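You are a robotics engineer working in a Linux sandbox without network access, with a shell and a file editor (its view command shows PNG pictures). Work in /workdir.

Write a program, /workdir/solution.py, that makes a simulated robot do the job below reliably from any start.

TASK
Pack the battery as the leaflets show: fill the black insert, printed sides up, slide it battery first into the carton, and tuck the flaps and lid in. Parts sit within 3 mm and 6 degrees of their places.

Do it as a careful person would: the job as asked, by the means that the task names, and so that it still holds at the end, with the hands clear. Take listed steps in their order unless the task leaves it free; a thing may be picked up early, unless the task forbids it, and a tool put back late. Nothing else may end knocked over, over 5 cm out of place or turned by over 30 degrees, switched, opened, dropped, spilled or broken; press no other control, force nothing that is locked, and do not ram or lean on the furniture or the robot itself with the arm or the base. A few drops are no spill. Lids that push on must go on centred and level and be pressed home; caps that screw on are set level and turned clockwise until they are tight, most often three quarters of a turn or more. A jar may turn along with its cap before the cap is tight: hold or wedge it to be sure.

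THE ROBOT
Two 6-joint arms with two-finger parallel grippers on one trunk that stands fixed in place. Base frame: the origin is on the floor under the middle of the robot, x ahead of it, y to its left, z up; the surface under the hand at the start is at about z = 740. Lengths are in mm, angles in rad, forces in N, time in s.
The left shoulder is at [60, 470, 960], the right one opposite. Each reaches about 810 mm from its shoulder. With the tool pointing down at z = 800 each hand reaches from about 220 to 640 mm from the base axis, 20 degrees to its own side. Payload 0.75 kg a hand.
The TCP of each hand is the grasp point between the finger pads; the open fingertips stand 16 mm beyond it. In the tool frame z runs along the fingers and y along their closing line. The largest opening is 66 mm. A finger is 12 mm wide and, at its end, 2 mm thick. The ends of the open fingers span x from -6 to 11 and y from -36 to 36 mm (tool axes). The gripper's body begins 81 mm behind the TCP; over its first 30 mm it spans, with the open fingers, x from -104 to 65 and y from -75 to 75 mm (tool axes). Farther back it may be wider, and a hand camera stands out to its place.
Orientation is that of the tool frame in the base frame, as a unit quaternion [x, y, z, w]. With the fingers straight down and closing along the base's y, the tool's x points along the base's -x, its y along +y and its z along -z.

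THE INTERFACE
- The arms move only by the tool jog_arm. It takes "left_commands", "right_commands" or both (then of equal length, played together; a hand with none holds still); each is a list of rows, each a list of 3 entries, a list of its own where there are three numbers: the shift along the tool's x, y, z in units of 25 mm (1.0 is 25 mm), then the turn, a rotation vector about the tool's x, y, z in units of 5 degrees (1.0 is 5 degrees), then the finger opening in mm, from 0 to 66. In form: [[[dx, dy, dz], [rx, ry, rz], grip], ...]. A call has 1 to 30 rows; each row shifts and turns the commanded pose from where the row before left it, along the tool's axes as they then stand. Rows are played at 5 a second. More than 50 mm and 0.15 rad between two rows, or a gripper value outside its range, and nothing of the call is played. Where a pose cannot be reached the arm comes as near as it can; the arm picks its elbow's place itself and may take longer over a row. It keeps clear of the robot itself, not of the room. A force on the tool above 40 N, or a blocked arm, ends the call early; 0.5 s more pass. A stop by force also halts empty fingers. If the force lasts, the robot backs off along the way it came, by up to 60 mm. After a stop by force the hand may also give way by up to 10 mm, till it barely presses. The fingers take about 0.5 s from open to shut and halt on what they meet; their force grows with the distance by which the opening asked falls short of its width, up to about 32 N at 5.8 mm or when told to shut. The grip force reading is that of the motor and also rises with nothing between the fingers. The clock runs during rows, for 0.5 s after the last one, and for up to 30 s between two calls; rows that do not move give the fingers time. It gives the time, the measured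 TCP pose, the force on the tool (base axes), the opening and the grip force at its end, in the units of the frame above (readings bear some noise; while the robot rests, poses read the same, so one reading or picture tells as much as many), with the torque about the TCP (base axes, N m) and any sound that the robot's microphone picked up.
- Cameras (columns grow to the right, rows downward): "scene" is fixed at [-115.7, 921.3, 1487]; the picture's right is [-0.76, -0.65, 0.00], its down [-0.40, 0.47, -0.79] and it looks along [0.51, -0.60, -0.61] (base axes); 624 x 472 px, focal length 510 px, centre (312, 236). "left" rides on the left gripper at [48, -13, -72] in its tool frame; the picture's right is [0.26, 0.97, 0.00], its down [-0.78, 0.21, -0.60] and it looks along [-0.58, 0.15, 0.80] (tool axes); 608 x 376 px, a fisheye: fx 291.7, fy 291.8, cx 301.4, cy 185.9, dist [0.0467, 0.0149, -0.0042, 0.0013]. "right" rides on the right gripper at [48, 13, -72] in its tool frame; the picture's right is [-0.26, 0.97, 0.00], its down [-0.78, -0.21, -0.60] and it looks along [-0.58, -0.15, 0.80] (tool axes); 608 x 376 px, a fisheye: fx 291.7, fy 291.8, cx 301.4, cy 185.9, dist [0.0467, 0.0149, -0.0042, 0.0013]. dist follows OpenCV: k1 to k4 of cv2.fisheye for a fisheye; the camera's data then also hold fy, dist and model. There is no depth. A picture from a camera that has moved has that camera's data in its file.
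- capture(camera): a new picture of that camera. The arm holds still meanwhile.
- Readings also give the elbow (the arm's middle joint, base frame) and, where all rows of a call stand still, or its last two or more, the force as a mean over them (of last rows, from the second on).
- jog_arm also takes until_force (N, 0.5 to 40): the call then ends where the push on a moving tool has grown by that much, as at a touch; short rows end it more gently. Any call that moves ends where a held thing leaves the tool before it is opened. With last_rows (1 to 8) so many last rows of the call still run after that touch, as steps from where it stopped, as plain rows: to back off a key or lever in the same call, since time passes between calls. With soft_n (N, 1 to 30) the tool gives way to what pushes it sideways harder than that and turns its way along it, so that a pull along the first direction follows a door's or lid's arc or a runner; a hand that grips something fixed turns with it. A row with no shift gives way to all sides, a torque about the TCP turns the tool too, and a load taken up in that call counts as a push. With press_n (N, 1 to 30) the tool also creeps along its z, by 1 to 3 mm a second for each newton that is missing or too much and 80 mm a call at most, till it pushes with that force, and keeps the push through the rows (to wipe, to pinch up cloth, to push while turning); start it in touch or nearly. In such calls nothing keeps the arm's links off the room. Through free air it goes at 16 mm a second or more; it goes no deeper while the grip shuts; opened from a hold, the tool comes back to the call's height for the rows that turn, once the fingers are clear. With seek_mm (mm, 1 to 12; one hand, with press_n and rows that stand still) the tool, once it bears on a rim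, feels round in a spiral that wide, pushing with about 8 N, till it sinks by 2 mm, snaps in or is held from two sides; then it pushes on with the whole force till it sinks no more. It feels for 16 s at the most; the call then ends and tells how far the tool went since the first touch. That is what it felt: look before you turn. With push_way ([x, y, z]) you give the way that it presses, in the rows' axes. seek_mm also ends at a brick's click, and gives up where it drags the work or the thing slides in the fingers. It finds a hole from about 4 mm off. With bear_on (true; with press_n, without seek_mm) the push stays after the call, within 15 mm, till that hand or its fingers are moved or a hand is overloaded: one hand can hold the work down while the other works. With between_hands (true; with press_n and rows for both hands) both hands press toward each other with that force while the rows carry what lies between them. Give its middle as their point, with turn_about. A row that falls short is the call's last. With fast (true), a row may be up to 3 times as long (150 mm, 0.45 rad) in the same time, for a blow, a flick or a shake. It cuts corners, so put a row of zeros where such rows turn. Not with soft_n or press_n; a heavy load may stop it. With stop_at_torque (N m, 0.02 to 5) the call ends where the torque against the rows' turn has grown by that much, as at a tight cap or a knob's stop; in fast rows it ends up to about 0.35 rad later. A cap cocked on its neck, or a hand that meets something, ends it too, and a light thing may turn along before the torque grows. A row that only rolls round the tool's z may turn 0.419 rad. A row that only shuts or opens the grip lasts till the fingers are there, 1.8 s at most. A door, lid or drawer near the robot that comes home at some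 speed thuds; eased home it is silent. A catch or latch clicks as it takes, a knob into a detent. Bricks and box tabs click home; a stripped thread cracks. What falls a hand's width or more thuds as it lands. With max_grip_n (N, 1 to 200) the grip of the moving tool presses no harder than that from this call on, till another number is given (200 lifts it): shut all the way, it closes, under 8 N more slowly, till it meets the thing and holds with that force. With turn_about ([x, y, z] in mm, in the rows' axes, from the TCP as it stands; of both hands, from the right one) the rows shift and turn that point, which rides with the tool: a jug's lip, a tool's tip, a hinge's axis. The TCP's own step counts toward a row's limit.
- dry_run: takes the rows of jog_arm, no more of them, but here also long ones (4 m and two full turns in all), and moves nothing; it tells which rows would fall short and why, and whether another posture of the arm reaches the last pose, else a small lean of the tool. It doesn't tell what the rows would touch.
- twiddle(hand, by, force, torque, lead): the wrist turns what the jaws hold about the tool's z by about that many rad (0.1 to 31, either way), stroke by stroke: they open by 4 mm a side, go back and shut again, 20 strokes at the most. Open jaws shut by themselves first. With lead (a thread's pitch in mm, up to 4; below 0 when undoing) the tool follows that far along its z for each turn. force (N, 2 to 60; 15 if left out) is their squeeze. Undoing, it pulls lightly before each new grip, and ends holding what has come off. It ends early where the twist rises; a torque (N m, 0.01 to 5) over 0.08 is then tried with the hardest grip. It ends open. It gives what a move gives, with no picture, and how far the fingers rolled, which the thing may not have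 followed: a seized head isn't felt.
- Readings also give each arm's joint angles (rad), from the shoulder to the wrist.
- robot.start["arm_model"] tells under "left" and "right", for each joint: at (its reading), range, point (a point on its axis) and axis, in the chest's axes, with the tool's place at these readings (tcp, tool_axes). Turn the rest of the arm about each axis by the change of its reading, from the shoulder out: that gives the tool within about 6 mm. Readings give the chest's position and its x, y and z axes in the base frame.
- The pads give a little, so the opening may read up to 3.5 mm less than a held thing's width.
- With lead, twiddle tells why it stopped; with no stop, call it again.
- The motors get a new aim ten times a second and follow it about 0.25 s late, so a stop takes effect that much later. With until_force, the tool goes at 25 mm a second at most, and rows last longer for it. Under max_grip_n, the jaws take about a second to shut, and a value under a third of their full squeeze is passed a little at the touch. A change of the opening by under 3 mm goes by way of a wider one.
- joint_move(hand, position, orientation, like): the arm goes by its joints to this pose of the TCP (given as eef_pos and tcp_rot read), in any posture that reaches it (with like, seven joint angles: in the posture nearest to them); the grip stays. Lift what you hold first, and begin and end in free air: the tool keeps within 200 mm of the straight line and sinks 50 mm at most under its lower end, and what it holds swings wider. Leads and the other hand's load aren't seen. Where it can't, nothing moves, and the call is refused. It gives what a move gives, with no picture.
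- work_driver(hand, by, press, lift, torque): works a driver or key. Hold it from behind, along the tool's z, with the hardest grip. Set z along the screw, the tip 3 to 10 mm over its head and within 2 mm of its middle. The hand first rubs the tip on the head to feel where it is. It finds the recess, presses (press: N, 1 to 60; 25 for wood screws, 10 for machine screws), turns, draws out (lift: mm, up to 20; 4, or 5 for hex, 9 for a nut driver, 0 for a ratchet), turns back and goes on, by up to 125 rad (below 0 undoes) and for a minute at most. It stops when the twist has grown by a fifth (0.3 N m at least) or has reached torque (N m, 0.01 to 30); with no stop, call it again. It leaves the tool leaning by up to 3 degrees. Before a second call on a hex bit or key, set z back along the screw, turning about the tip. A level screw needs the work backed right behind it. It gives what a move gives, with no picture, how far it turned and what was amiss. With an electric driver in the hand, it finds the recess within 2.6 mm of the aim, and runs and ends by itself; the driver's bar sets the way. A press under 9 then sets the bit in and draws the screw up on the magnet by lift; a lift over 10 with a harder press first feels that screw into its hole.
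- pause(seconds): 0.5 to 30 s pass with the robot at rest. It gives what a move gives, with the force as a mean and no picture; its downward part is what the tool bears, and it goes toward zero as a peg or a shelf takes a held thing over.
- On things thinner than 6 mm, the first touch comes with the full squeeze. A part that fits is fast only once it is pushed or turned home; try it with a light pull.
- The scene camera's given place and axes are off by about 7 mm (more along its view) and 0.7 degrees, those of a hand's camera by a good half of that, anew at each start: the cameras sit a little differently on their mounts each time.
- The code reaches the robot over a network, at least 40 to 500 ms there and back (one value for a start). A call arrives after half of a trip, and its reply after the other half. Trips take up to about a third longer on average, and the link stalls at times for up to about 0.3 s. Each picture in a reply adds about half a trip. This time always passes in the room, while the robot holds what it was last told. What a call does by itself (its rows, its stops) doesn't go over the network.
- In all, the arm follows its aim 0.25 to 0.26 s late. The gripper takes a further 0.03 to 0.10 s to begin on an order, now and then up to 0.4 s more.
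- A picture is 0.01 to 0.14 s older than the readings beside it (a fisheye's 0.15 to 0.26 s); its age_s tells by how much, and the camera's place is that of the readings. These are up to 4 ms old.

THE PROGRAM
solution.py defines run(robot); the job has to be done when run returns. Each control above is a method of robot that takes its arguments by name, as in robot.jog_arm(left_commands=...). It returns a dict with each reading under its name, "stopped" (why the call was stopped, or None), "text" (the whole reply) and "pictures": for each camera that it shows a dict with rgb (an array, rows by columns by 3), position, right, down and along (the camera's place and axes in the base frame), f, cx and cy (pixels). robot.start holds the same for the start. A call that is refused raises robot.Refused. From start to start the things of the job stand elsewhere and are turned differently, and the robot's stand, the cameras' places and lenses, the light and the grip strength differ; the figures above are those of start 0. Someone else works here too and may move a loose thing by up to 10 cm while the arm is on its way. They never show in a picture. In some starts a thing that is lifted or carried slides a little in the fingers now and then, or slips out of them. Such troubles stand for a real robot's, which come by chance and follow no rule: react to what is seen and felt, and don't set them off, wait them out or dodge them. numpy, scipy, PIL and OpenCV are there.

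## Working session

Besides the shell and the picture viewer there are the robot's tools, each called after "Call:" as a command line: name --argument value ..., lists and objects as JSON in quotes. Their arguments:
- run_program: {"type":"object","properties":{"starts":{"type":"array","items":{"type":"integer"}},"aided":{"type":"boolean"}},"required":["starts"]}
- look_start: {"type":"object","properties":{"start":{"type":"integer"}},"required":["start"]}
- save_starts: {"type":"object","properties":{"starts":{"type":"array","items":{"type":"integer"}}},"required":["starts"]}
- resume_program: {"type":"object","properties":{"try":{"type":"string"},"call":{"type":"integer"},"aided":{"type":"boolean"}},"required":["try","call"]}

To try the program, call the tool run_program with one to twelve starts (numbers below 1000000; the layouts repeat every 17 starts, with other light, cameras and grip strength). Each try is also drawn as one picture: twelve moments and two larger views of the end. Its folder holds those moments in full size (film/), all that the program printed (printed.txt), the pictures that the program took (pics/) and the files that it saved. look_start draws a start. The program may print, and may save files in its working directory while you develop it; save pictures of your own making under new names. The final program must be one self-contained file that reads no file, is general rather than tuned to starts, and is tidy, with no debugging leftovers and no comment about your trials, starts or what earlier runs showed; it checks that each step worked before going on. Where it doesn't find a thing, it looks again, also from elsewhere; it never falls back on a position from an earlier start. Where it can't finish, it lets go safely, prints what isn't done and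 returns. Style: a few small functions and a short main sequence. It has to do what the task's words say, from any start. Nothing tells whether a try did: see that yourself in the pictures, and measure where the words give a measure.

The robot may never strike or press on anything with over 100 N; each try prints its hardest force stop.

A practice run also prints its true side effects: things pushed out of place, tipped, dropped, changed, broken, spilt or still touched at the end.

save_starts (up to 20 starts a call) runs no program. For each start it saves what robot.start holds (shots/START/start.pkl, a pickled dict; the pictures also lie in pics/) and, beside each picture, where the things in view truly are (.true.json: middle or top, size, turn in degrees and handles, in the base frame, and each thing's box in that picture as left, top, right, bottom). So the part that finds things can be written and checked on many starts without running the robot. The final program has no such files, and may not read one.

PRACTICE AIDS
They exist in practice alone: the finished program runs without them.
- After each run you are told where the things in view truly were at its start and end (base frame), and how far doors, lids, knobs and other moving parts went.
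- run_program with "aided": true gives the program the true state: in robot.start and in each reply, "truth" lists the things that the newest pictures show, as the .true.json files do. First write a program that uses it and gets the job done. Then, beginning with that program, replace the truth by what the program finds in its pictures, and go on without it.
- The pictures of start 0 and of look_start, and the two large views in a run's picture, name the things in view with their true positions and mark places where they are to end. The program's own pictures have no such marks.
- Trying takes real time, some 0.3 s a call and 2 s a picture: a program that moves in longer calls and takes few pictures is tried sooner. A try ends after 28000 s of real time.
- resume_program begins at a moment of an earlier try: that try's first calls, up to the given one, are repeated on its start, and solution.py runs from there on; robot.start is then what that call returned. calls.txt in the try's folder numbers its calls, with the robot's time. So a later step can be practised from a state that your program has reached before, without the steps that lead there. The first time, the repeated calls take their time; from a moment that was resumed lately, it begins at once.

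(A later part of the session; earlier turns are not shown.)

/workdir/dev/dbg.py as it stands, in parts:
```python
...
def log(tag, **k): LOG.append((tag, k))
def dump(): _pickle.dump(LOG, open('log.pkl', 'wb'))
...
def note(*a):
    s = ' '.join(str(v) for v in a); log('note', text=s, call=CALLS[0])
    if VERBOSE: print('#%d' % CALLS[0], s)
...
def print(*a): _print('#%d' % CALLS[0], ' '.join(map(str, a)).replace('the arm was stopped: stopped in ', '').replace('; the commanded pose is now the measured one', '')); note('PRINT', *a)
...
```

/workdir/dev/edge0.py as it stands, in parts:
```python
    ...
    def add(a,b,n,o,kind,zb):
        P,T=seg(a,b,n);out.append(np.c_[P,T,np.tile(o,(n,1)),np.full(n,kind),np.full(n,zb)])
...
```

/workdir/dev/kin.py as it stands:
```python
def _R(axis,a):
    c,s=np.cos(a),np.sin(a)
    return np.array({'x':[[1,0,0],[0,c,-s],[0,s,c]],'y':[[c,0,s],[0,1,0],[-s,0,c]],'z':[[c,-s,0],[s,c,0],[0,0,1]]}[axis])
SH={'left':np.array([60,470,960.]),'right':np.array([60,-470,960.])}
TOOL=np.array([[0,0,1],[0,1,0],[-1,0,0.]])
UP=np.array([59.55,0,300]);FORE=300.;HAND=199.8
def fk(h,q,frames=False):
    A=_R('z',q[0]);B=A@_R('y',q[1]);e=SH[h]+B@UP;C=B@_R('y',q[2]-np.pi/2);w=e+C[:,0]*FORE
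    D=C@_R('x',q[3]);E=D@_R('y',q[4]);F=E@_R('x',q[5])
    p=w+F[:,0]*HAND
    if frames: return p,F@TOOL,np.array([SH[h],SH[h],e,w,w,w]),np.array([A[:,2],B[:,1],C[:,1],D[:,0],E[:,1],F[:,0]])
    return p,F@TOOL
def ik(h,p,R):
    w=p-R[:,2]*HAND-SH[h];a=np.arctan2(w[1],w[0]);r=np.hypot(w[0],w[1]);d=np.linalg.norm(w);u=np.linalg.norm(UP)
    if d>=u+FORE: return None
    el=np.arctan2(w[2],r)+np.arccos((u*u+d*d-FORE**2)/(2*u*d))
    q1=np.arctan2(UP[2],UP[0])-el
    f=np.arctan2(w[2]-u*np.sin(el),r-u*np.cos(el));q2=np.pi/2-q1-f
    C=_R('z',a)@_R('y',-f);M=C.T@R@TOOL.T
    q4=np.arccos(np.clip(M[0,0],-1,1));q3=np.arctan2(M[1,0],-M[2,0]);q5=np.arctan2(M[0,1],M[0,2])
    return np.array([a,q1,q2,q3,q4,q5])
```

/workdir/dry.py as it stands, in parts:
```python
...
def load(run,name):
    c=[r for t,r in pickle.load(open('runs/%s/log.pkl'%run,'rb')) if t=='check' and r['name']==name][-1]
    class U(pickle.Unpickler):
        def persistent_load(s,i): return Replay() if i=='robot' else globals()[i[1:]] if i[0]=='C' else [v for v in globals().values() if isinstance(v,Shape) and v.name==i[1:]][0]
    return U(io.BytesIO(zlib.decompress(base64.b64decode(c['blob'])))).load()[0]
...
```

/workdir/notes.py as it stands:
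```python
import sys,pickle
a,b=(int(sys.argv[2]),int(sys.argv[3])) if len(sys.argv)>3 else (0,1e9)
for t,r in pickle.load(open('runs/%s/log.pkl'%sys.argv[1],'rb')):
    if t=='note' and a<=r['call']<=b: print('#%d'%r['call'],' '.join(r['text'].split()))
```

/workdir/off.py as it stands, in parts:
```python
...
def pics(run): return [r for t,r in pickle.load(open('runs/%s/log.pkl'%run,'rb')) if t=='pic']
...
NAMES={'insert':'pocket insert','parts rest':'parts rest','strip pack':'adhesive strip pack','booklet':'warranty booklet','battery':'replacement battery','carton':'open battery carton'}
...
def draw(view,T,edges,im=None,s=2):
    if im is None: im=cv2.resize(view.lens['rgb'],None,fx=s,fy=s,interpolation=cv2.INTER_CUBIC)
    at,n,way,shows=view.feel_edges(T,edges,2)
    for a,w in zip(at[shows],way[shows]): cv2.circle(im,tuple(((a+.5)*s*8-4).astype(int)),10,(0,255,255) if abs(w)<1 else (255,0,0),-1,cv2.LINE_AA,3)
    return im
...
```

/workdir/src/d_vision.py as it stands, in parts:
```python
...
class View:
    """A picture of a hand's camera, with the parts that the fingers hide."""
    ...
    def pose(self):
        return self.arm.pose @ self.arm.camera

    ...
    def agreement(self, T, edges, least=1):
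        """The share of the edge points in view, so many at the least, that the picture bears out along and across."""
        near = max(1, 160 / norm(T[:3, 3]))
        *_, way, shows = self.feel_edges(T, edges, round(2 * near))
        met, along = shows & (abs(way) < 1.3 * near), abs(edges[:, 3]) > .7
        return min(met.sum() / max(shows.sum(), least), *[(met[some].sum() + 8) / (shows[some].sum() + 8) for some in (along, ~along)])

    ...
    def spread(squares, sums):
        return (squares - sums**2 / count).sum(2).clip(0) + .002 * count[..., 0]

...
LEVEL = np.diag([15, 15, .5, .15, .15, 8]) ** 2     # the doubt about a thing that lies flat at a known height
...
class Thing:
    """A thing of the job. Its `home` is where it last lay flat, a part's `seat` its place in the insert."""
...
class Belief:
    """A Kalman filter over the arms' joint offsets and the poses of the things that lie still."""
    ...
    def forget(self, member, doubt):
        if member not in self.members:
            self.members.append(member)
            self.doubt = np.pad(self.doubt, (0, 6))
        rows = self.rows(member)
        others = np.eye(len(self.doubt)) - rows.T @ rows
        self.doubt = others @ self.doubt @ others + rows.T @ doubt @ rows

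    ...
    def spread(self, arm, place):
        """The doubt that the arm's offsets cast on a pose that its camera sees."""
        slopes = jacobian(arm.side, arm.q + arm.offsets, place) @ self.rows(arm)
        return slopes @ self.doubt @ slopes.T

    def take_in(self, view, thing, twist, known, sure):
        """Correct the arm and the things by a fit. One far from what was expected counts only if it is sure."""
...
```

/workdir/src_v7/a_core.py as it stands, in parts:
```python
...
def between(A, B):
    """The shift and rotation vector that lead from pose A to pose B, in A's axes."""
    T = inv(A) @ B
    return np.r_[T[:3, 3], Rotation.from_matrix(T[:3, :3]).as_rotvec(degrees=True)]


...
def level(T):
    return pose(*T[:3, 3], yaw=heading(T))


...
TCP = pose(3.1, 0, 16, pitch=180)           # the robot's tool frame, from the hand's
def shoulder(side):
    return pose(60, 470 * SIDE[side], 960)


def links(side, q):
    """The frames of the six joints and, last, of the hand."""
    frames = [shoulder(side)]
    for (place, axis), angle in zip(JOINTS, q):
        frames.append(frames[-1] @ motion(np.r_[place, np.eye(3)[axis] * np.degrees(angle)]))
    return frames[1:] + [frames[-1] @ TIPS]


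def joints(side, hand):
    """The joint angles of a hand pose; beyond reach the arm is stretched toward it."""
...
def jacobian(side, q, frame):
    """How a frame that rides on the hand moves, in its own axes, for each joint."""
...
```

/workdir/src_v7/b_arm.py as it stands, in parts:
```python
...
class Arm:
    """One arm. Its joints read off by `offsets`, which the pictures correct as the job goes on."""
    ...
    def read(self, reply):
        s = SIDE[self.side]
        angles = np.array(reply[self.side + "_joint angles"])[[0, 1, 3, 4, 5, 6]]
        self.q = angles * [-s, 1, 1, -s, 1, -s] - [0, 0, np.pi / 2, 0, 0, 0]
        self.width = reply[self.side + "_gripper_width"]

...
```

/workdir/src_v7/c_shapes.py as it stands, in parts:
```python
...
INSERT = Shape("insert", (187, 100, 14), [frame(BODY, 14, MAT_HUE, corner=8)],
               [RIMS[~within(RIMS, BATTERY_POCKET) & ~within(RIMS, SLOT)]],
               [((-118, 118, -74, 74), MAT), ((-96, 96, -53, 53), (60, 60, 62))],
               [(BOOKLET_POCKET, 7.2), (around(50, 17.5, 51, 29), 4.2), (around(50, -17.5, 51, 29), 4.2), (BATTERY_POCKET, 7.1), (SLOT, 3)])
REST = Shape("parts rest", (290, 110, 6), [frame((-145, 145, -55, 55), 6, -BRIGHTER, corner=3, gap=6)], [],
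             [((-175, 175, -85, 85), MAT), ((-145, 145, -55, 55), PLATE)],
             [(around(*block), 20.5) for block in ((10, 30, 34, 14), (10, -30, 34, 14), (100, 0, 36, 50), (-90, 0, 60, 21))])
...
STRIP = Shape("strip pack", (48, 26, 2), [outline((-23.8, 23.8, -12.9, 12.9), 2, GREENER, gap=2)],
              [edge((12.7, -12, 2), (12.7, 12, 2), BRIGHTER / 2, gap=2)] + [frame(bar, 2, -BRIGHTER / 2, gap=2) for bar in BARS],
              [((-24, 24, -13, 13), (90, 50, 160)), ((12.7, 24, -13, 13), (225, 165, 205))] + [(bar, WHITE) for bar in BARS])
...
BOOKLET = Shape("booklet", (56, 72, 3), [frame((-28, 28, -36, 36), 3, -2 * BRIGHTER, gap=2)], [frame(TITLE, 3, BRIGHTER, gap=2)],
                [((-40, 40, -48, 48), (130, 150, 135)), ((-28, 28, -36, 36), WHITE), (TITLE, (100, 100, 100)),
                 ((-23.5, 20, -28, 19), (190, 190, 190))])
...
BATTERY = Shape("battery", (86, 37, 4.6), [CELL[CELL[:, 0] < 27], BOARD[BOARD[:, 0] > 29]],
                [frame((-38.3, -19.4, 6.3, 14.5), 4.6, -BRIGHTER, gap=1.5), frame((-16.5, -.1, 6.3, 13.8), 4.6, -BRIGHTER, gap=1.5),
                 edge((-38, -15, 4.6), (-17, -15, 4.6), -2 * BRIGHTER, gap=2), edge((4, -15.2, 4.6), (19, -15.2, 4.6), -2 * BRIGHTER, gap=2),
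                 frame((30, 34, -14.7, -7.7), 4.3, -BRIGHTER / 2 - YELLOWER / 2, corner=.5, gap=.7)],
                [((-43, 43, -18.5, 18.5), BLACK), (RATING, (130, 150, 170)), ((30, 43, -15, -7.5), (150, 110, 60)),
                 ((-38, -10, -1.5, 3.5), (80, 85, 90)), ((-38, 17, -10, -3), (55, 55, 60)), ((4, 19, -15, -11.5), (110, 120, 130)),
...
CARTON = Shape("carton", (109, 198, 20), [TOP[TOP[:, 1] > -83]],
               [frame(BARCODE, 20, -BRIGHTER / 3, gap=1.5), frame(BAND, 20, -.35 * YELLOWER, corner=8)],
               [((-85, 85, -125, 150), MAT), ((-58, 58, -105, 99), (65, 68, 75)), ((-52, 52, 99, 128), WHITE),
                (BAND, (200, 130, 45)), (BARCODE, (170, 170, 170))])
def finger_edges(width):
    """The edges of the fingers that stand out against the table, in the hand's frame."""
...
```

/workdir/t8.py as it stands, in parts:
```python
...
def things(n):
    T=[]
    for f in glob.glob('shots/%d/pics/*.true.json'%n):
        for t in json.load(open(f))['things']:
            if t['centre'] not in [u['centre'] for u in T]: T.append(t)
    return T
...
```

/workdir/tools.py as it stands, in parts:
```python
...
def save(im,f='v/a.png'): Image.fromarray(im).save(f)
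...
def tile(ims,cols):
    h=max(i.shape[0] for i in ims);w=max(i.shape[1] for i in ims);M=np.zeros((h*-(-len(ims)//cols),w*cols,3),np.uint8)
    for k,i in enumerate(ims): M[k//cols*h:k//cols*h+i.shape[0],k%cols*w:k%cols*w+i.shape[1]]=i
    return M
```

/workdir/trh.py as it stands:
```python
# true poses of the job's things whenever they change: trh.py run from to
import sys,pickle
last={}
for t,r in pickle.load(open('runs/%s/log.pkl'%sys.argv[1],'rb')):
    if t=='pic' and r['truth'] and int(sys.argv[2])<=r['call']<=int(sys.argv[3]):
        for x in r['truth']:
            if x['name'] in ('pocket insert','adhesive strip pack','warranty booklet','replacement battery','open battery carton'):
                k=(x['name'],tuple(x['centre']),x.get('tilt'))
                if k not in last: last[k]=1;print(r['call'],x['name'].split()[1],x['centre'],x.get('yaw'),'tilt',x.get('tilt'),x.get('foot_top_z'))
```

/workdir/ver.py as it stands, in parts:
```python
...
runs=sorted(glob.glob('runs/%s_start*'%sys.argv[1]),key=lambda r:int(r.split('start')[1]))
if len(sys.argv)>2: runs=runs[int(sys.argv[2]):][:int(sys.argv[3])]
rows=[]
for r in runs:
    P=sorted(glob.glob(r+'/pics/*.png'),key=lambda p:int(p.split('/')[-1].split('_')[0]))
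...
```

View /workdir/v/a.png

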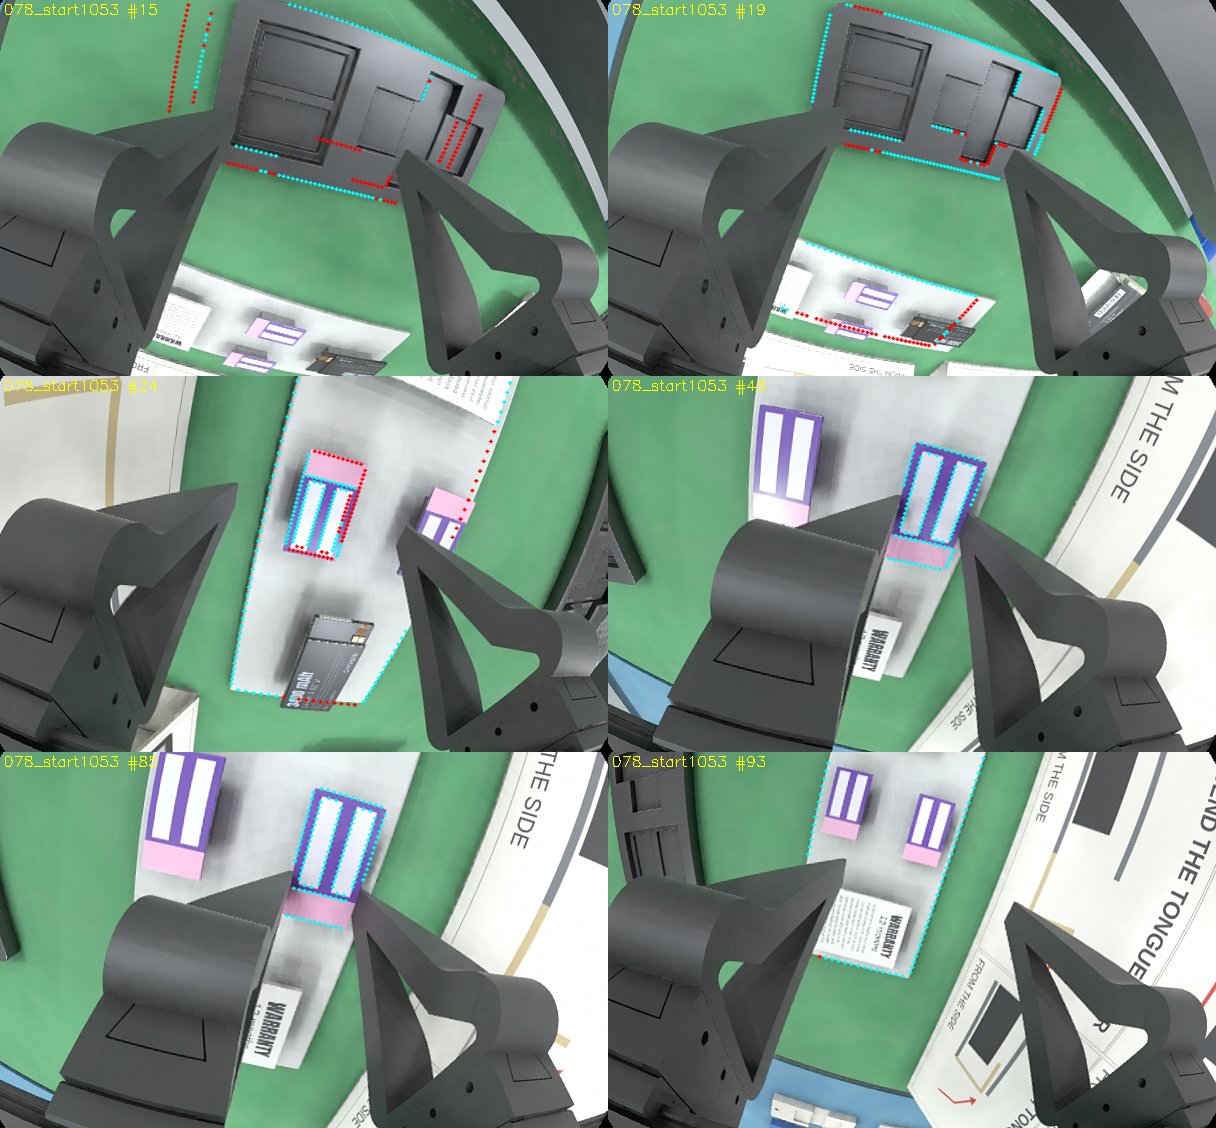

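```bash
cd /workdir && cat > t53.py <<'E'
# arm offsets and camera mount over a run
from off import *
import sys
for t,r in pickle.load(open('runs/%s/log.pkl'%sys.argv[1],'rb')):
    if t=='pic' and int(sys.argv[2])<=r['call']<=int(sys.argv[3]):
        a=Arm(Rb,r['side']);print(r['call'],r['side'][0],'offsets',np.degrees(r['offsets']).round(1),'mount',between(a.camera,r['camera']).round(2),'hand',r['hand'][:3,3].round())
E
python3 t53.py 078_start1053 0 30;python3 t53.py 077_start1036 0 14; python3 trh.py 078_start1053 0 30 | grep insert
```

```text
3 l offsets [0. 0. 0. 0. 0. 0.] mount [ -7.32   2.78 -10.83  -0.04   0.09  -0.01] hand [389. 430. 958.]
4 l offsets [-0.8 -1.   2.1  3.2 -4.  -1.3] mount [ -7.38   2.77 -10.84  -0.04   0.12  -0.01] hand [387. 437. 946.]
6 l offsets [-0.8 -1.3  2.4  3.  -4.3 -1.8] mount [ -7.38   2.77 -10.84  -0.04   0.12  -0.01] hand [301. 139. 940.]
7 l offsets [-0.9 -1.8  2.8  2.5 -5.3 -3.5] mount [ -7.38   2.77 -10.84  -0.04   0.12  -0.01] hand [302. 138. 943.]
9 l offsets [-0.9 -1.8  2.8  2.5 -5.3 -3.5] mount [ -7.39   2.79 -10.84  -0.04   0.12  -0.  ] hand [538. 221. 939.]
10 l offsets [-0.9 -2.7  4.   3.4 -5.1 -3.7] mount [ -7.39   2.8  -10.84  -0.03   0.13   0.  ] hand [533. 225. 939.]
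11 l offsets [-1.  -2.7  4.1  3.5 -5.2 -3.8] mount [ -7.39   2.81 -10.84  -0.03   0.13   0.  ] hand [533. 225. 939.]
12 l offsets [-1.  -2.7  4.   3.5 -5.2 -3.8] mount [ -7.4    2.81 -10.85  -0.02   0.13   0.  ] hand [533. 225. 939.]
13 l offsets [-1.  -2.7  4.   3.5 -5.2 -3.8] mount [ -7.4    2.82 -10.85  -0.02   0.13   0.  ] hand [533. 225. 939.]
15 l offsets [-1.  -2.8  4.1  3.5 -5.3 -3.9] mount [ -7.4    2.82 -10.85  -0.02   0.13   0.  ] hand [301.  97. 820.]
19 l offsets [-1.  -2.8  4.1  3.5 -5.3 -3.9] mount [ -7.4    2.82 -10.85  -0.02   0.13   0.  ] hand [299. 105. 862.]
22 l offsets [-1.  -2.9  4.   3.5 -5.2 -3.9] mount [ -7.4    2.82 -10.85  -0.02   0.13   0.  ] hand [536. 190. 830.]
24 l offsets [-0.6 -2.6  4.1  3.6 -5.  -3.9] mount [ -7.4    2.82 -10.85  -0.02   0.13   0.  ] hand [537. 191. 786.]
28 l offsets [-0.5 -2.5  3.7  3.4 -4.8 -4.1] mount [ -7.4    2.82 -10.85  -0.02   0.13   0.  ] hand [528. 196. 855.]
3 l offsets [0. 0. 0. 0. 0. 0.] mount [ 0.08 -0.16 -0.57  0.04  0.08  0.02] hand [388. 430. 957.]
4 l offsets [-0.6 -1.   1.8  3.  -3.4 -1.2] mount [ 0.03 -0.15 -0.56  0.05  0.1   0.03] hand [386. 437. 948.]
6 l offsets [-0.7 -1.   1.9  2.7 -3.9 -2.2] mount [ 0.03 -0.15 -0.56  0.05  0.1   0.03] hand [280. 137. 943.]
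7 l offsets [-0.7 -1.1  1.9  2.7 -3.9 -2.2] mount [-0.   -0.09 -0.57  0.09  0.12  0.03] hand [281. 137. 943.]
9 l offsets [-0.6 -1.   1.8  2.7 -3.9 -2.2] mount [-0.02 -0.08 -0.56  0.09  0.13  0.04] hand [520. 202. 940.]
10 l offsets [-0.6 -0.9  1.6  3.  -3.7 -1.6] mount [-0.04 -0.09 -0.56  0.09  0.14  0.04] hand [521. 203. 940.]
11 l offsets [-0.5 -0.9  1.6  3.  -3.7 -1.7] mount [-0.06 -0.09 -0.55  0.09  0.16  0.05] hand [521. 204. 940.]
12 l offsets [-0.6 -0.9  1.5  2.9 -3.8 -1.7] mount [-0.06 -0.09 -0.55  0.09  0.16  0.05] hand [521. 203. 941.]
13 l offsets [-0.6 -0.9  1.5  3.  -3.7 -1.8] mount [-0.06 -0.09 -0.55  0.09  0.16  0.05] hand [521. 203. 941.]
3 insert [281.0, 132.0, 747.0] -71.0 tilt 0 [740.0, 754.0]
```

```bash
cd /workdir && cat > t54.py <<'E'
from off import *
import sys
ims=[]
for run,n in [a.split(':') for a in sys.argv[1:]]:
    r=[r for r in pics(run) if r['call']==int(n)][0];arm=Arm(Rb,r['side']);v=View(arm,r['picture']);E=finger_edges(r['width'])
    for cam in (r['camera'],arm.camera):
        im=(255*(r['picture']['rgb']/255.)**.7).astype(np.uint8);draw(v,inv(cam),E,im,1);ims.append(im);print(run,n,r['width'],v.agreement(inv(cam),E))
save(tile(ims,2))
M=[]
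for d in sorted(glob.glob('runs/0[67]*/log.pkl')):
    P=pics(d.split('/')[1])
    for s in ('left','right'):
        Q=[r for r in P if r['side']==s]
        if Q and '1053' not in d: M.append(between(Arm(Rb,s).camera,Q[-1]['camera']))
M=np.array(M);print(len(M),M.mean(0),M.std(0),abs(M).max(0))
E
python3 t54.py 078_start1053:3 078_start1053:6
```

```text
078_start1053 3 66.0 0.91
078_start1053 3 66.0 0.09
078_start1053 6 66.0 0.625
078_start1053 6 66.0 0.12
56 [-0.92  0.77 -2.67 -0.    0.15  0.  ] [2.64 2.2  4.56 0.16 0.19 0.2 ] [ 6.97  5.8  10.94  0.47  0.51  0.44]
```

View /workdir/v/a.png

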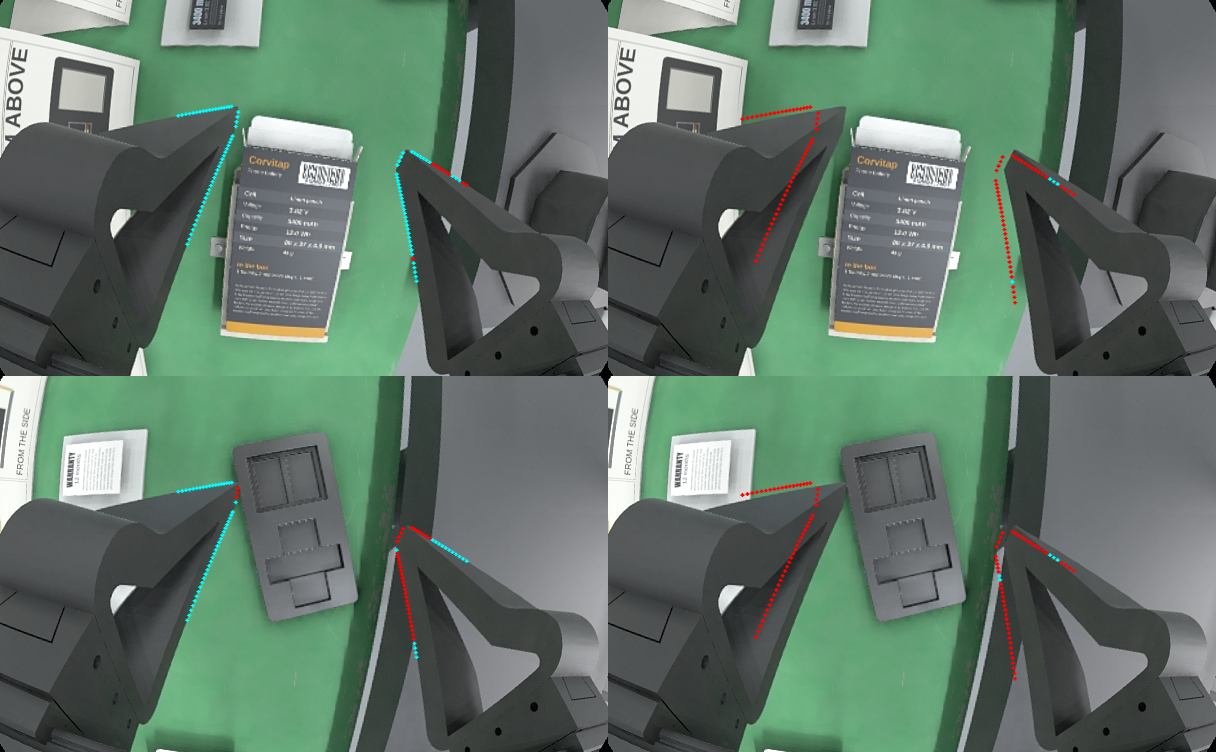

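```bash
cd /workdir && cat > t55.py <<'E'
# true joint offsets from the logged fits and true poses
from off import *
import sys
SH={s.name:s for s in (INSERT,REST,STRIP,BOOKLET,BATTERY,CARTON)}
def true_offsets(run,upto=14,verbose=True):
    L=pickle.load(open('runs/%s/log.pkl'%run,'rb'));out={};note=''
    for t,r in L:
        if t=='pic': pic=r
        if t=='note': note=r['text']
        if t=='fit' and r['call']<=upto and r['shape'] in ('carton','insert','parts rest') and r['ok'] and float(note.split('True')[1].split()[0])>.88:
            tr=[x for x in pic['truth'] if x['name']==NAMES[r['shape']]]
            if not tr: continue
            x=tr[0];P=pose(*x['centre'][:2],770.5 if r['shape']=='carton' else 740,yaw=x['yaw'])
            hand=P@inv(r['T'])@inv(pic['camera'])
            out[(r['call'],r['shape'])]=(np.degrees(joints(pic['side'],hand)-pic['q']),np.degrees(pic['offsets']),between(links(pic['side'],pic['q'])[-1],hand))
    return out
if __name__=='__main__':
  for run in sys.argv[1:]:
    print(run)
    for k,(a,b,c) in true_offsets(run,10).items(): print('  ',k,'true',a.round(1),'est',b.round(1),'hand',c.round(1))
E
python3 t55.py 078_start1053 077_start1036
```

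```text
078_start1053
   (3, 'carton') true [-2.7 -0.9  2.1  3.9 -3.   0.7] est [0. 0. 0. 0. 0. 0.] hand [  4.6   7.8 -12.3   1.1  -4.4  -3.5]
   (4, 'carton') true [-2.5 -1.   2.1  3.7 -2.9  0.8] est [-0.8 -1.   2.1  3.2 -4.  -1.3] hand [  4.9   7.9 -12.    1.1  -4.2  -3.3]
   (6, 'insert') true [ 0.3 -0.6  1.3  0.7 -0.4  4.9] est [-0.8 -1.3  2.4  3.  -4.3 -1.8] hand [ 8.3  1.9  0.3 -0.2 -0.8 -4.8]
   (7, 'insert') true [ 0.3 -0.6  1.3  0.8 -0.4  4.8] est [-0.9 -1.8  2.8  2.5 -5.3 -3.5] hand [ 8.3  1.9  0.3 -0.2 -0.8 -4.8]
   (9, 'insert') true [-1.4  0.6 -1.1  3.6  0.2  1.3] est [-0.9 -1.8  2.8  2.5 -5.3 -3.5] hand [ 1.7  0.9 -6.5  0.4 -3.4 -3.6]
   (9, 'parts rest') true [-1.5  0.5 -1.4  3.6  0.6  1.3] est [-0.9 -1.8  2.8  2.5 -5.3 -3.5] hand [-0.   1.2 -4.5  0.4 -3.4 -3.9]
   (10, 'insert') true [-1.5  0.6 -1.2  3.6  0.2  1.3] est [-0.9 -2.7  4.   3.4 -5.1 -3.7] hand [ 1.5  0.7 -6.4  0.3 -3.4 -3.6]
   (10, 'parts rest') true [-1.5  0.6 -1.7  3.6  0.7  1.2] est [-0.9 -2.7  4.   3.4 -5.1 -3.7] hand [-0.3  0.7 -4.4  0.4 -3.4 -3.9]
077_start1036
   (3, 'carton') true [-2.3 -0.6  1.4  3.7 -2.1  1.1] est [0. 0. 0. 0. 0. 0.] hand [ 4.6  6.7 -9.7  1.4 -4.  -3.6]
   (4, 'carton') true [-2.2 -0.8  1.6  3.6 -2.2  1.2] est [-0.6 -1.   1.8  3.  -3.4 -1.2] hand [ 4.4  7.4 -9.9  1.3 -3.9 -3.6]
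   (6, 'insert') true [-0.1 -0.3  0.9  1.4 -0.4  4.2] est [-0.7 -1.   1.9  2.7 -3.9 -2.2] hand [ 7.   1.6 -1.2 -0.3 -1.2 -5. ]
   (7, 'insert') true [-0.1 -0.4  1.   1.4 -0.4  4.2] est [-0.7 -1.1  1.9  2.7 -3.9 -2.2] hand [ 7.3  1.7 -1.  -0.3 -1.2 -4.9]
   (9, 'insert') true [-1.  -0.4  1.   2.9 -1.   2.3] est [-0.6 -1.   1.8  2.7 -3.9 -2.2] hand [ 5.   4.1 -5.7 -0.1 -2.8 -3.7]
   (9, 'parts rest') true [-0.9 -0.3  0.5  2.8 -0.4  2.8] est [-0.6 -1.   1.8  2.7 -3.9 -2.2] hand [ 4.2  3.4 -4.1  0.1 -2.7 -4.3]
   (10, 'insert') true [-1.  -0.6  1.2  2.8 -1.1  2.3] est [-0.6 -0.9  1.6  3.  -3.7 -1.6] hand [ 5.   4.2 -4.9 -0.3 -2.8 -3.7]
   (10, 'parts rest') true [-1.  -0.3  0.5  2.8 -0.5  2.7] est [-0.6 -0.9  1.6  3.  -3.7 -1.6] hand [ 3.9  3.5 -3.9 -0.  -2.7 -4.2]
```

```bash
cd /workdir && cat kinerr.py | head -40; cat > t56.py <<'E'
# collect (reading, true hand pose) pairs from fits of things that have not moved
from off import *
D=[]
for d in sorted(glob.glob('runs/0[5-7]*/log.pkl')):
    run=d.split('/')[1];L=pickle.load(open(d,'rb'));note='';seen=set()
    if not L or [r for t,r in L if t=='pic'][:1] and [r for t,r in L if t=='pic'][0]['call']>5: continue
    for t,r in L:
        if t=='pic': pic=r
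        if t=='note': note=r['text']
        if t=='fit' and pic['truth'] and r['shape'] in ('carton','insert','parts rest') and r['ok'] and note.startswith('track'):
            w=note.split('True')[-1].split();
            if float(w[0])<.88 or int(w[1].split('/')[0])<100 or (r['call'],r['shape']) in seen: continue
            tr=[x for x in pic['truth'] if x['name']==NAMES[r['shape']]]
            if not tr or tr[0]['tilt']>0 or (r['shape']=='insert' and tr[0]['centre'][2]>748): continue
            seen.add((r['call'],r['shape']))
            x=tr[0];P=pose(*x['centre'][:2],770.5 if r['shape']=='carton' else 740,yaw=x['yaw'])
            D.append(dict(run=run,call=r['call'],side=pic['side'],q=pic['q'],hand=P@inv(r['T'])@inv(pic['camera']),est=pic['hand'],shape=r['shape'],P=P,T=r['T'],camera=pic['camera']))
pickle.dump(D,open('/tmp/kin.pkl','wb'))
from scipy.optimize import least_squares
W=np.array([1,1,1,3,3,3])
for lay in range(17):
    S=[x for x in D if x['side']=='left' and int(x['run'].split('start')[1])%17==lay]
    if len(S)<5: continue
    f=lambda o:np.array([between(links('left',x['q']+o)[-1],x['hand']) for x in S])
    o=least_squares(lambda o:(f(o)*W).ravel(),np.zeros(6)).x
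    print(lay,len(S),len({x['run'] for x in S}),'offsets',np.degrees(o).round(1),'resid sd',f(o).std(0).round(1))
E
python3 t56.py
```

```text
exec(open('dev/edge0.py').read());exec(open('dev/kin.py').read())
from scipy.optimize import least_squares
D=pickle.load(open('v/D.pkl','rb'))
np.set_printoptions(precision=1)
for key in sorted({(a['d'],a['h']) for a in D}):
    S=[a for a in D if (a['d'],a['h'])==key];h=key[1];print(key,len(S));rows=[]
    for a in S:
        Rt=a['Ro']@a['R']@a['M'][0].T;pt=a['po']+a['Ro']@a['c']-Rt@a['M'][1]
        q=ik(h,a['pt'],a['Rt']);qt=ik(h,pt,Rt);a['q']=q;a['T']=(pt,Rt)
        if key in(('004_start14','right'),('004_start12','left')) and qt is not None and len(rows)<13: rows.append(1);print(q,'dp',pt-a['pt'],'dR',np.degrees(Rot.from_matrix(Rt@a['Rt'].T).as_rotvec()),'dq',np.degrees(qt-q))
    def res(x,mode):
        out=[]
        for a in S:
            q=a['q'];p,R,P,A=fk(h,q,True)
            dq=x[:6].copy()
            if mode>=1:
                com=[(P[1]+P[2])/2,(P[2]+P[3])/2,P[3]+R[:,2]*90];ms=[.8,.7,.9]
                tau=np.array([sum(m*A[j]@np.cross(c-P[j],[0,0,-9.8e-3]) for k,(m,c) in enumerate(zip(ms,com)) if k>=min(max(j-1,0),2)) for j in range(6)])
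                dq[1:5]+=x[9:13]*tau[1:5]
            p,R=fk(h,q+dq*.001);Z=rz(x[8])
            out+=list(p-(a['po']+Z@(a['T'][0]-a['po'])+[x[6],x[7],0]))+list(200*Rot.from_matrix(R@(Z@a['T'][1]).T).as_rotvec())
        return np.r_[out,x[6:8]/.3,x[8]/.3,x[9:]*.01]
    for mode in(0,1):
        s=least_squares(res,np.zeros(13),args=(mode,),loss='soft_l1');r=s.fun[:6*len(S)].reshape(-1,6);print('  mode',mode,s.x,'rms',r.std(0),'mad',np.median(np.abs(r),0))
4 63 2 offsets [-0.2 -0.8  1.1 -1.2 -2.4 -0.5] resid sd [1.6 1.5 1.6 0.2 0.3 0.3]
5 30 1 offsets [ 1.3 -0.9  1.4 -4.2 -1.9  1.2] resid sd [1.  1.8 1.5 0.2 0.3 0.4]
7 61 2 offsets [ 0.1  0.1 -0.3  0.4  0.9  0.9] resid sd [1.5 1.6 2.3 0.3 0.3 0.4]
8 79 2 offsets [-0.6 -0.7  1.   0.4 -2.1  3.4] resid sd [1.  1.3 1.1 0.2 0.2 0.2]
9 76 2 offsets [-2.4 -0.1  0.6  5.4 -2.3 -1.8] resid sd [1.4 1.4 1.2 0.3 0.3 0.3]
10 164 5 offsets [ 0.6 -1.6  2.3 -3.7 -3.3 -6.8] resid sd [2.6 1.9 2.2 0.5 0.4 0.4]
11 128 3 offsets [-1.8 -1.1  1.3  3.1 -2.9 -2.3] resid sd [3.1 1.8 2.  0.3 0.3 0.3]
12 182 4 offsets [ 0.5 -0.7  1.3 -1.8 -1.9  1.5] resid sd [1.1 0.8 1.4 0.2 0.2 0.4]
13 221 4 offsets [-1.   0.   0.1  2.1 -1.  -1.2] resid sd [0.8 1.1 1.2 0.2 0.2 0.3]
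14 87 2 offsets [-2.4 -0.2  0.5  5.  -2.3  1.7] resid sd [1.5 2.3 1.1 0.2 0.2 0.4]
15 162 3 offsets [ 1.8  0.6 -1.1 -3.5  2.9  3.9] resid sd [1.9 1.9 1.7 0.3 0.2 0.3]
16 101 3 offsets [-1.1 -0.2  0.4  3.  -0.6  2. ] resid sd [2.4 1.8 2.2 0.4 0.6 0.4]
```

```bash
cd /workdir && cat > t57.py <<'E'
# the filter alone, on logged fits of things that have not been moved
from off import *
import sys
D=pickle.load(open('/tmp/kin.pkl','rb'));SH={s.name:s for s in (INSERT,REST,CARTON)}
runs=sorted({x['run'] for x in D})
def sim(run,rate,base,prior=.05,shiftp=5,show=False):
    arm=Arm(Rb,'left');b=Belief([]);usual=shoulder('left')@pose(420,0,-150);sh=jacobian('left',joints('left',usual),usual@TCP)[:3]
    b.forget(arm,inv(np.eye(6)/prior**2+sh.T@sh/shiftp**2));things={};last=None;call=None;out=[]
    class V: pass
    v=V();v.arm=arm
    for x in [x for x in D if x['run']==run and x['side']=='left'][:25]:
        arm.q=x['q']
        if x['call']!=call:
            h=links('left',arm.q)[-1]
            travel=0 if last is None else max(norm((h-last[0])[:3,3]),220*abs(arm.q-last[1]).max())*1.15
            rows=b.rows(arm);b.doubt+=rows.T@rows*(base**2+rate**2*travel);last=h,arm.q;call=x['call']
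        seen=lambda:arm.pose@x['camera']@x['T']
        t=things.get(x['shape']);new=t is None or norm(between(t.P,x['P']))>2.5
        if new:
            if t is not None: b.forget(t,LEVEL);t.pose=level(seen());t.pose[2,3]=x['P'][2,3]
            else: t=things[x['shape']]=Thing(SH[x['shape']],level(seen()));t.pose[2,3]=x['P'][2,3];b.forget(t,LEVEL)
            t.P=x['P']
        tw=between(t.pose,seen());known=np.diag(1/np.array([.05,.05,.15,.08,.08,.03])**2)
        link=b.link(arm,t);nis=tw@inv(link@b.doubt@link.T+inv(known)+np.diag([.1,.1,.15,.08,.08,.05])**2)@tw
        b.take_in(v,t,tw,known,True)
        e=between(x['hand'],arm.pose);R=Rotation.from_matrix(arm.pose[:3,:3]@x['hand'][:3,:3].T).as_rotvec(degrees=True)
        out.append([x['call'],new,nis,norm(tw[:2]),abs(tw[2]),abs(R[2]),norm(R[:2]),norm(e[:3])])
    return np.array(out)
if __name__=='__main__':
  for P in eval(sys.argv[1]):
    O=[sim(r,*P) for r in runs];A=np.vstack(O);old=A[A[:,1]==0]
    print(P,'gate fails %d/%d'%((old[:,2]>25).sum(),len(old)),'nis',np.percentile(old[:,2],[50,90]).round(1),'xy miss',np.percentile(old[:,3],[50,90,99,100]).round(1),'z miss',np.percentile(old[:,4],[50,90,100]).round(1),
      'yaw err',np.percentile(A[:,5],[50,90,100]).round(1),'late yaw',np.percentile(np.concatenate([o[10:,5] for o in O]),[50,90,100]).round(1),'tilt',np.percentile(A[:,6],[50,100]).round(1))
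E
python3 t57.py "[(.0001,.0007),(.0002,.0007),(.0003,.0007),(.0004,.0007),(.0006,.0007),(.0003,.0015),(.0003,.0007,.04),(.0003,.0007,.05,8)]"
```

```text
(0.0001, 0.0007) gate fails 78/668 nis [ 4.4 26.8] xy miss [ 0.7  3.5 18.7 31.5] z miss [0.3 1.5 6.4] yaw err [0.8 4.3 8.5] late yaw [0.6 3.1 6.2] tilt [0.1 1.6]
(0.0002, 0.0007) gate fails 50/668 nis [ 2.8 18.7] xy miss [ 0.7  3.8 19.4 30.3] z miss [0.4 1.6 6.4] yaw err [0.8 4.3 8.5] late yaw [0.7 3.  6.2] tilt [0.1 1.1]
(0.0003, 0.0007) gate fails 45/668 nis [ 2.  14.6] xy miss [ 0.7  3.7 20.7 29.2] z miss [0.4 1.7 6.8] yaw err [0.9 4.3 8.5] late yaw [0.7 3.  6.1] tilt [0.1 0.8]
(0.0004, 0.0007) gate fails 40/668 nis [ 1.5 12.7] xy miss [ 0.7  3.9 21.2 28.3] z miss [0.4 1.8 7. ] yaw err [0.9 4.3 8.5] late yaw [0.7 2.9 6.1] tilt [0.1 0.6]
(0.0006, 0.0007) gate fails 32/668 nis [ 1.1 10.2] xy miss [ 0.8  4.2 19.2 26.9] z miss [0.4 1.8 6.3] yaw err [1.  3.6 8.5] late yaw [0.8 2.6 6.7] tilt [0.1 0.5]
(0.0003, 0.0015) gate fails 34/668 nis [ 1.7 10.9] xy miss [ 0.8  3.7 21.2 29.1] z miss [0.3 1.8 6.8] yaw err [0.7 4.1 8.4] late yaw [0.6 2.6 5.8] tilt [0.1 0.7]
(0.0003, 0.0007, 0.04) gate fails 45/668 nis [ 2.  14.8] xy miss [ 0.7  3.8 20.4 27.4] z miss [0.4 1.7 6.5] yaw err [0.8 4.2 8.5] late yaw [0.7 2.9 5.9] tilt [0.1 0.7]
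(0.0003, 0.0007, 0.05, 8) gate fails 44/668 nis [ 2.  14.1] xy miss [ 0.7  3.8 20.3 27.5] z miss [0.3 1.7 6.6] yaw err [1.  4.2 8.6] late yaw [0.9 3.  6.3] tilt [0.1 0.8]
```

```bash
cd /workdir && cat > t58.py <<'E'
from off import *
D=pickle.load(open('/tmp/kin.pkl','rb'))
for run in sorted({x['run'] for x in D}):
    S=[x for x in D if x['run']==run and x['side']=='left']
    y=lambda x:Rotation.from_matrix(x['est'][:3,:3]@x['hand'][:3,:3].T).as_rotvec(degrees=True)[2]
    m=lambda a,b:(lambda v:'%5.1f'%np.median(v) if v else '    -')([y(x) for x in S if a<=x['call']<b])
    print('%-14s L%2d'%(run,int(run.split('start')[1])%17),m(0,4),m(4,8),m(8,15),m(15,40),m(40,100),m(100,200),m(200,999),'carton last %.1f'%[y(x) for x in S if x['shape']=='carton'][-1])
E
python3 t58.py
```

```text
062_start42    L 8     -   1.4   0.0  -0.2   0.1   0.0  -0.3 carton last -0.8
062_start43    L 9     -  -0.1  -0.3  -0.4  -0.4  -0.6  -0.5 carton last -0.8
062_start44    L10  -8.8  -8.2  -0.5  -0.7  -0.2  -0.8  -0.2 carton last -0.4
062_start45    L11     -     -  -0.4  -0.2  -0.0   0.1   0.0 carton last -0.6
062_start46    L12     -     -  -1.7  -0.6  -0.6   0.9  -0.1 carton last -0.5
062_start47    L13   0.1  -1.0     -  -0.1   0.3  -0.5  -0.7 carton last -0.7
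062_start48    L14   4.8   4.3   0.5   0.4  -0.1  -0.4  -0.4 carton last -0.4
062_start49    L15   1.9   0.4  -0.5  -0.5  -0.9  -0.6   0.6 carton last 0.4
070_start60    L 9     -     -   0.2   0.3   0.5  -0.6  -0.7 carton last -0.4
070_start61    L10  -9.2  -8.0  -5.6  -5.6  -2.8  -1.8  -1.1 carton last -1.0
070_start62    L11     -     -  -0.0   0.0   0.0     -     - carton last 0.0
070_start63    L12     -  -2.1     -  -0.2  -0.4  -0.4  -0.4 carton last -0.6
070_start64    L13   0.1  -0.4   0.2   0.2  -0.4  -0.3  -0.4 carton last -0.4
070_start65    L14   4.8   4.4   0.2   0.2  -0.2  -0.3  -0.2 carton last -0.4
070_start66    L15   1.8   0.9  -0.6  -0.6  -0.2  -0.1   0.7 carton last 0.4
070_start67    L16   4.2   5.0   6.4     -   4.9   2.8   2.1 carton last 1.7
071_start61    L10  -9.2  -8.0  -5.5  -5.6  -3.0  -1.4  -0.4 carton last 0.1
071_start62    L11     -  -0.8  -1.6  -0.3  -0.7  -0.0  -0.2 carton last -0.3
071_start64    L13   0.1  -0.6  -0.1     -   0.1   0.1   0.1 carton last 0.2
071_start66    L15   1.8   1.5  -0.1  -0.7  -0.4  -0.3   0.6 carton last 0.6
077_start1013  L10  -9.3  -8.6  -0.5  -0.7  -0.7  -0.6   0.0 carton last 0.0
077_start1024  L 4  -1.9  -2.6  -0.5  -0.7  -0.5  -0.6  -0.7 carton last -0.8
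077_start1028  L 8     -   1.8   0.9  -0.5  -0.3  -0.3  -0.5 carton last -0.6
077_start1036  L16   3.8   6.0   5.7   3.5   3.6   1.8   1.7 carton last 1.4
077_start1061  L 7   1.9     -   1.0   0.0  -0.3   0.1  -0.1 carton last -0.2
077_start1064  L10  -9.1  -8.4  -4.9  -4.9  -4.4  -2.0  -0.7 carton last -1.0
077_start1083  L12     -     -  -0.1   0.1  -0.2  -0.4  -0.4 carton last -0.4
078_start1008  L 5  -2.1  -3.6  -1.2  -1.8  -1.4  -1.3  -1.1 carton last -1.2
078_start1041  L 4  -1.6  -1.9   0.1  -0.1   0.4   0.2  -0.1 carton last -0.1
078_start1053  L16   3.6   5.5   7.8   5.1   7.7     -     - carton last 4.4
078_start1078  L 7   1.2   2.2   0.4   0.4  -0.3  -0.3   0.1 carton last 0.5
078_start1083  L12     -     -  -0.7  -0.4  -0.3  -0.3  -0.2 carton last -0.7
078_start64    L13   0.1  -0.3   0.0  -0.2  -0.1  -0.8  -1.1 carton last -1.4
```

```bash
cd /workdir && python3 - <<'E'
import re
s=open('t57.py').read()
s=s.replace("        b.take_in(v,t,tw,known,True)\n","""        if show:
            sp=b.spread(arm,level(arm.pose));print(x['call'],x['shape'][:6],'new' if new else '   ','nis %5.1f'%nis,tw.round(1),'yaw sd %.1f'%sp[5,5]**.5,'err %.1f'%Rotation.from_matrix(arm.pose[:3,:3]@x['hand'][:3,:3].T).as_rotvec(degrees=True)[2],arm.pose[:3,3].round())
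        b.take_in(v,t,tw,known,True)
""").replace("if __name__=='__main__':","if len(sys.argv)>2:\n  for r in sys.argv[2:]: print(r);sim(r,*eval(sys.argv[1]),show=True)\nelif __name__=='__main__':")
open('t57.py','w').write(s)
E
python3 t57.py "(.0003,.0007)" 078_start1053 077_start1064 | cut -c1-150 | awk 'NR<=12 || (NR>=25 && NR<40)'; python3 notes.py 077_start1064 0 10 | cut -c1-150
```

```text
078_start1053
3 carton new nis   5.5 [ 0.   0.   5.4  4.4 -1.1  0. ] yaw sd 3.4 err 3.6 [389. 430. 958.]
4 carton     nis  15.6 [-1.2  0.4  1.  -0.2 -0.  -0.3] yaw sd 2.7 err 1.0 [383. 434. 946.]
6 insert new nis   3.6 [ 0.   0.  -3.9  0.9  0.7 -0. ] yaw sd 1.7 err 4.6 [300. 138. 939.]
7 insert     nis   0.3 [ 0.1 -0.  -0.1  0.   0.  -0. ] yaw sd 1.0 err 6.7 [302. 136. 943.]
9 insert     nis  58.1 [29.2 -0.5  1.9 -0.2 -1.   0.1] yaw sd 1.0 err 6.8 [537. 220. 938.]
9 parts  new nis   5.5 [ 0.   0.  -2.1 -0.  -0.2 -0. ] yaw sd 1.0 err 6.9 [535. 223. 937.]
10 insert     nis   4.5 [-0.4  0.4  0.5  0.  -0.1  0. ] yaw sd 0.9 err 6.7 [535. 223. 938.]
10 parts      nis   6.1 [ 0.1 -0.6 -0.7  0.  -0.1 -0. ] yaw sd 0.7 err 6.5 [534. 222. 938.]
11 insert     nis   0.7 [-0.2 -0.2  0.2  0.  -0.   0. ] yaw sd 0.4 err 5.3 [532. 220. 938.]
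11 parts      nis   3.5 [-0.  -0.3 -0.5  0.  -0.  -0. ] yaw sd 0.4 err 5.5 [532. 219. 938.]
12 insert     nis   0.8 [-0.2  0.   0.2  0.   0.  -0. ] yaw sd 0.4 err 5.1 [531. 219. 939.]
7 insert     nis   5.2 [ 0.5  0.2 -0.5 -0.1  0.   0. ] yaw sd 1.2 err -5.0 [310. 198. 948.]
9 insert     nis  25.3 [-16.1  12.8   3.7  -0.1   0.1   0.8] yaw sd 1.1 err -5.1 [514.  61. 941.]
13 insert     nis  20.8 [ 4.3 -7.5 -1.5  0.1 -0.  -0.4] yaw sd 1.0 err -5.6 [457. 139. 940.]
15 insert     nis   5.5 [-2.3  2.7 -0.1  0.1 -0.1  0.5] yaw sd 0.8 err -3.1 [526. 100. 940.]
17 parts  new nis   1.9 [ 0.  -0.  -2.5 -0.4  0.2  0. ] yaw sd 0.8 err -3.4 [541. 177. 940.]
18 parts      nis   2.2 [-0.  -0.1 -0.4 -0.   0.1  0.1] yaw sd 0.7 err -3.3 [542. 176. 942.]
19 parts      nis   0.9 [-0.1 -0.4 -0.4 -0.   0.  -0. ] yaw sd 0.7 err -3.3 [542. 176. 942.]
20 parts      nis   0.9 [-0.1 -0.3 -0.3 -0.   0.   0.1] yaw sd 0.7 err -3.3 [542. 176. 943.]
21 parts      nis   0.8 [ 0.  -0.2 -0.2 -0.   0.1  0. ] yaw sd 0.7 err -3.3 [542. 176. 943.]
46 insert     nis  33.9 [10.4 -3.3  3.   0.7  0.2 -0.6] yaw sd 0.8 err -3.8 [376. 129. 781.]
48 insert     nis   2.9 [ 0.5 -0.1 -0.3  0.1  0.2 -0.1] yaw sd 0.8 err -3.3 [372. 135. 756.]
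63 insert     nis   1.2 [0.2 0.4 0.5 0.1 0.  0. ] yaw sd 0.7 err -3.2 [372. 131. 776.]
90 insert     nis   2.3 [ 0.7 -0.8 -0.3  0.5 -0.  -0.1] yaw sd 1.0 err -2.3 [336. 126. 774.]
129 insert     nis   2.9 [-0.7  0.7  0.5  0.2  0.5 -0.1] yaw sd 0.9 err -2.6 [354. 132. 782.]
147 insert     nis   3.0 [ 0.6 -3.7 -0.4 -0.2  0.2 -0.1] yaw sd 0.9 err -2.4 [337. 237. 776.]
#3 track l carton True 0.96 253/257 [ 0. -0. -1.17 -2. 0.33 -0. ]
#3 track l carton True 0.96 253/257 [-0.16 0.05 0.1 -0.11 0.02 -0.02]
#4 track l carton True 0.96 250/254 [-0.52 -1.82 0.66 -0.15 0.02 -0.17]
#6 track l carton True 0.58 49/84 [-17.61 -1.54 2.27 -0.47 0.17 -2.84]
#6 track l insert True 1.00 195/195 [ 0. 0. -4.81 -0.24 0.63 -0. ]
#6 track l insert True 1.00 195/195 [ 0.25 0.01 -0.86 0.09 0.11 0.03]
#7 track l carton False 0.72 53/72 [-2.38 -0.45 0.08 -0.01 0. 0.99]
#7 track l insert True 0.97 191/195 [ 0.4 0.23 -0.58 0.1 0.08 0.05]
#9 track l insert True 1.00 143/143 [-15.74 10.87 0.23 0. 0.09 0.85]
```

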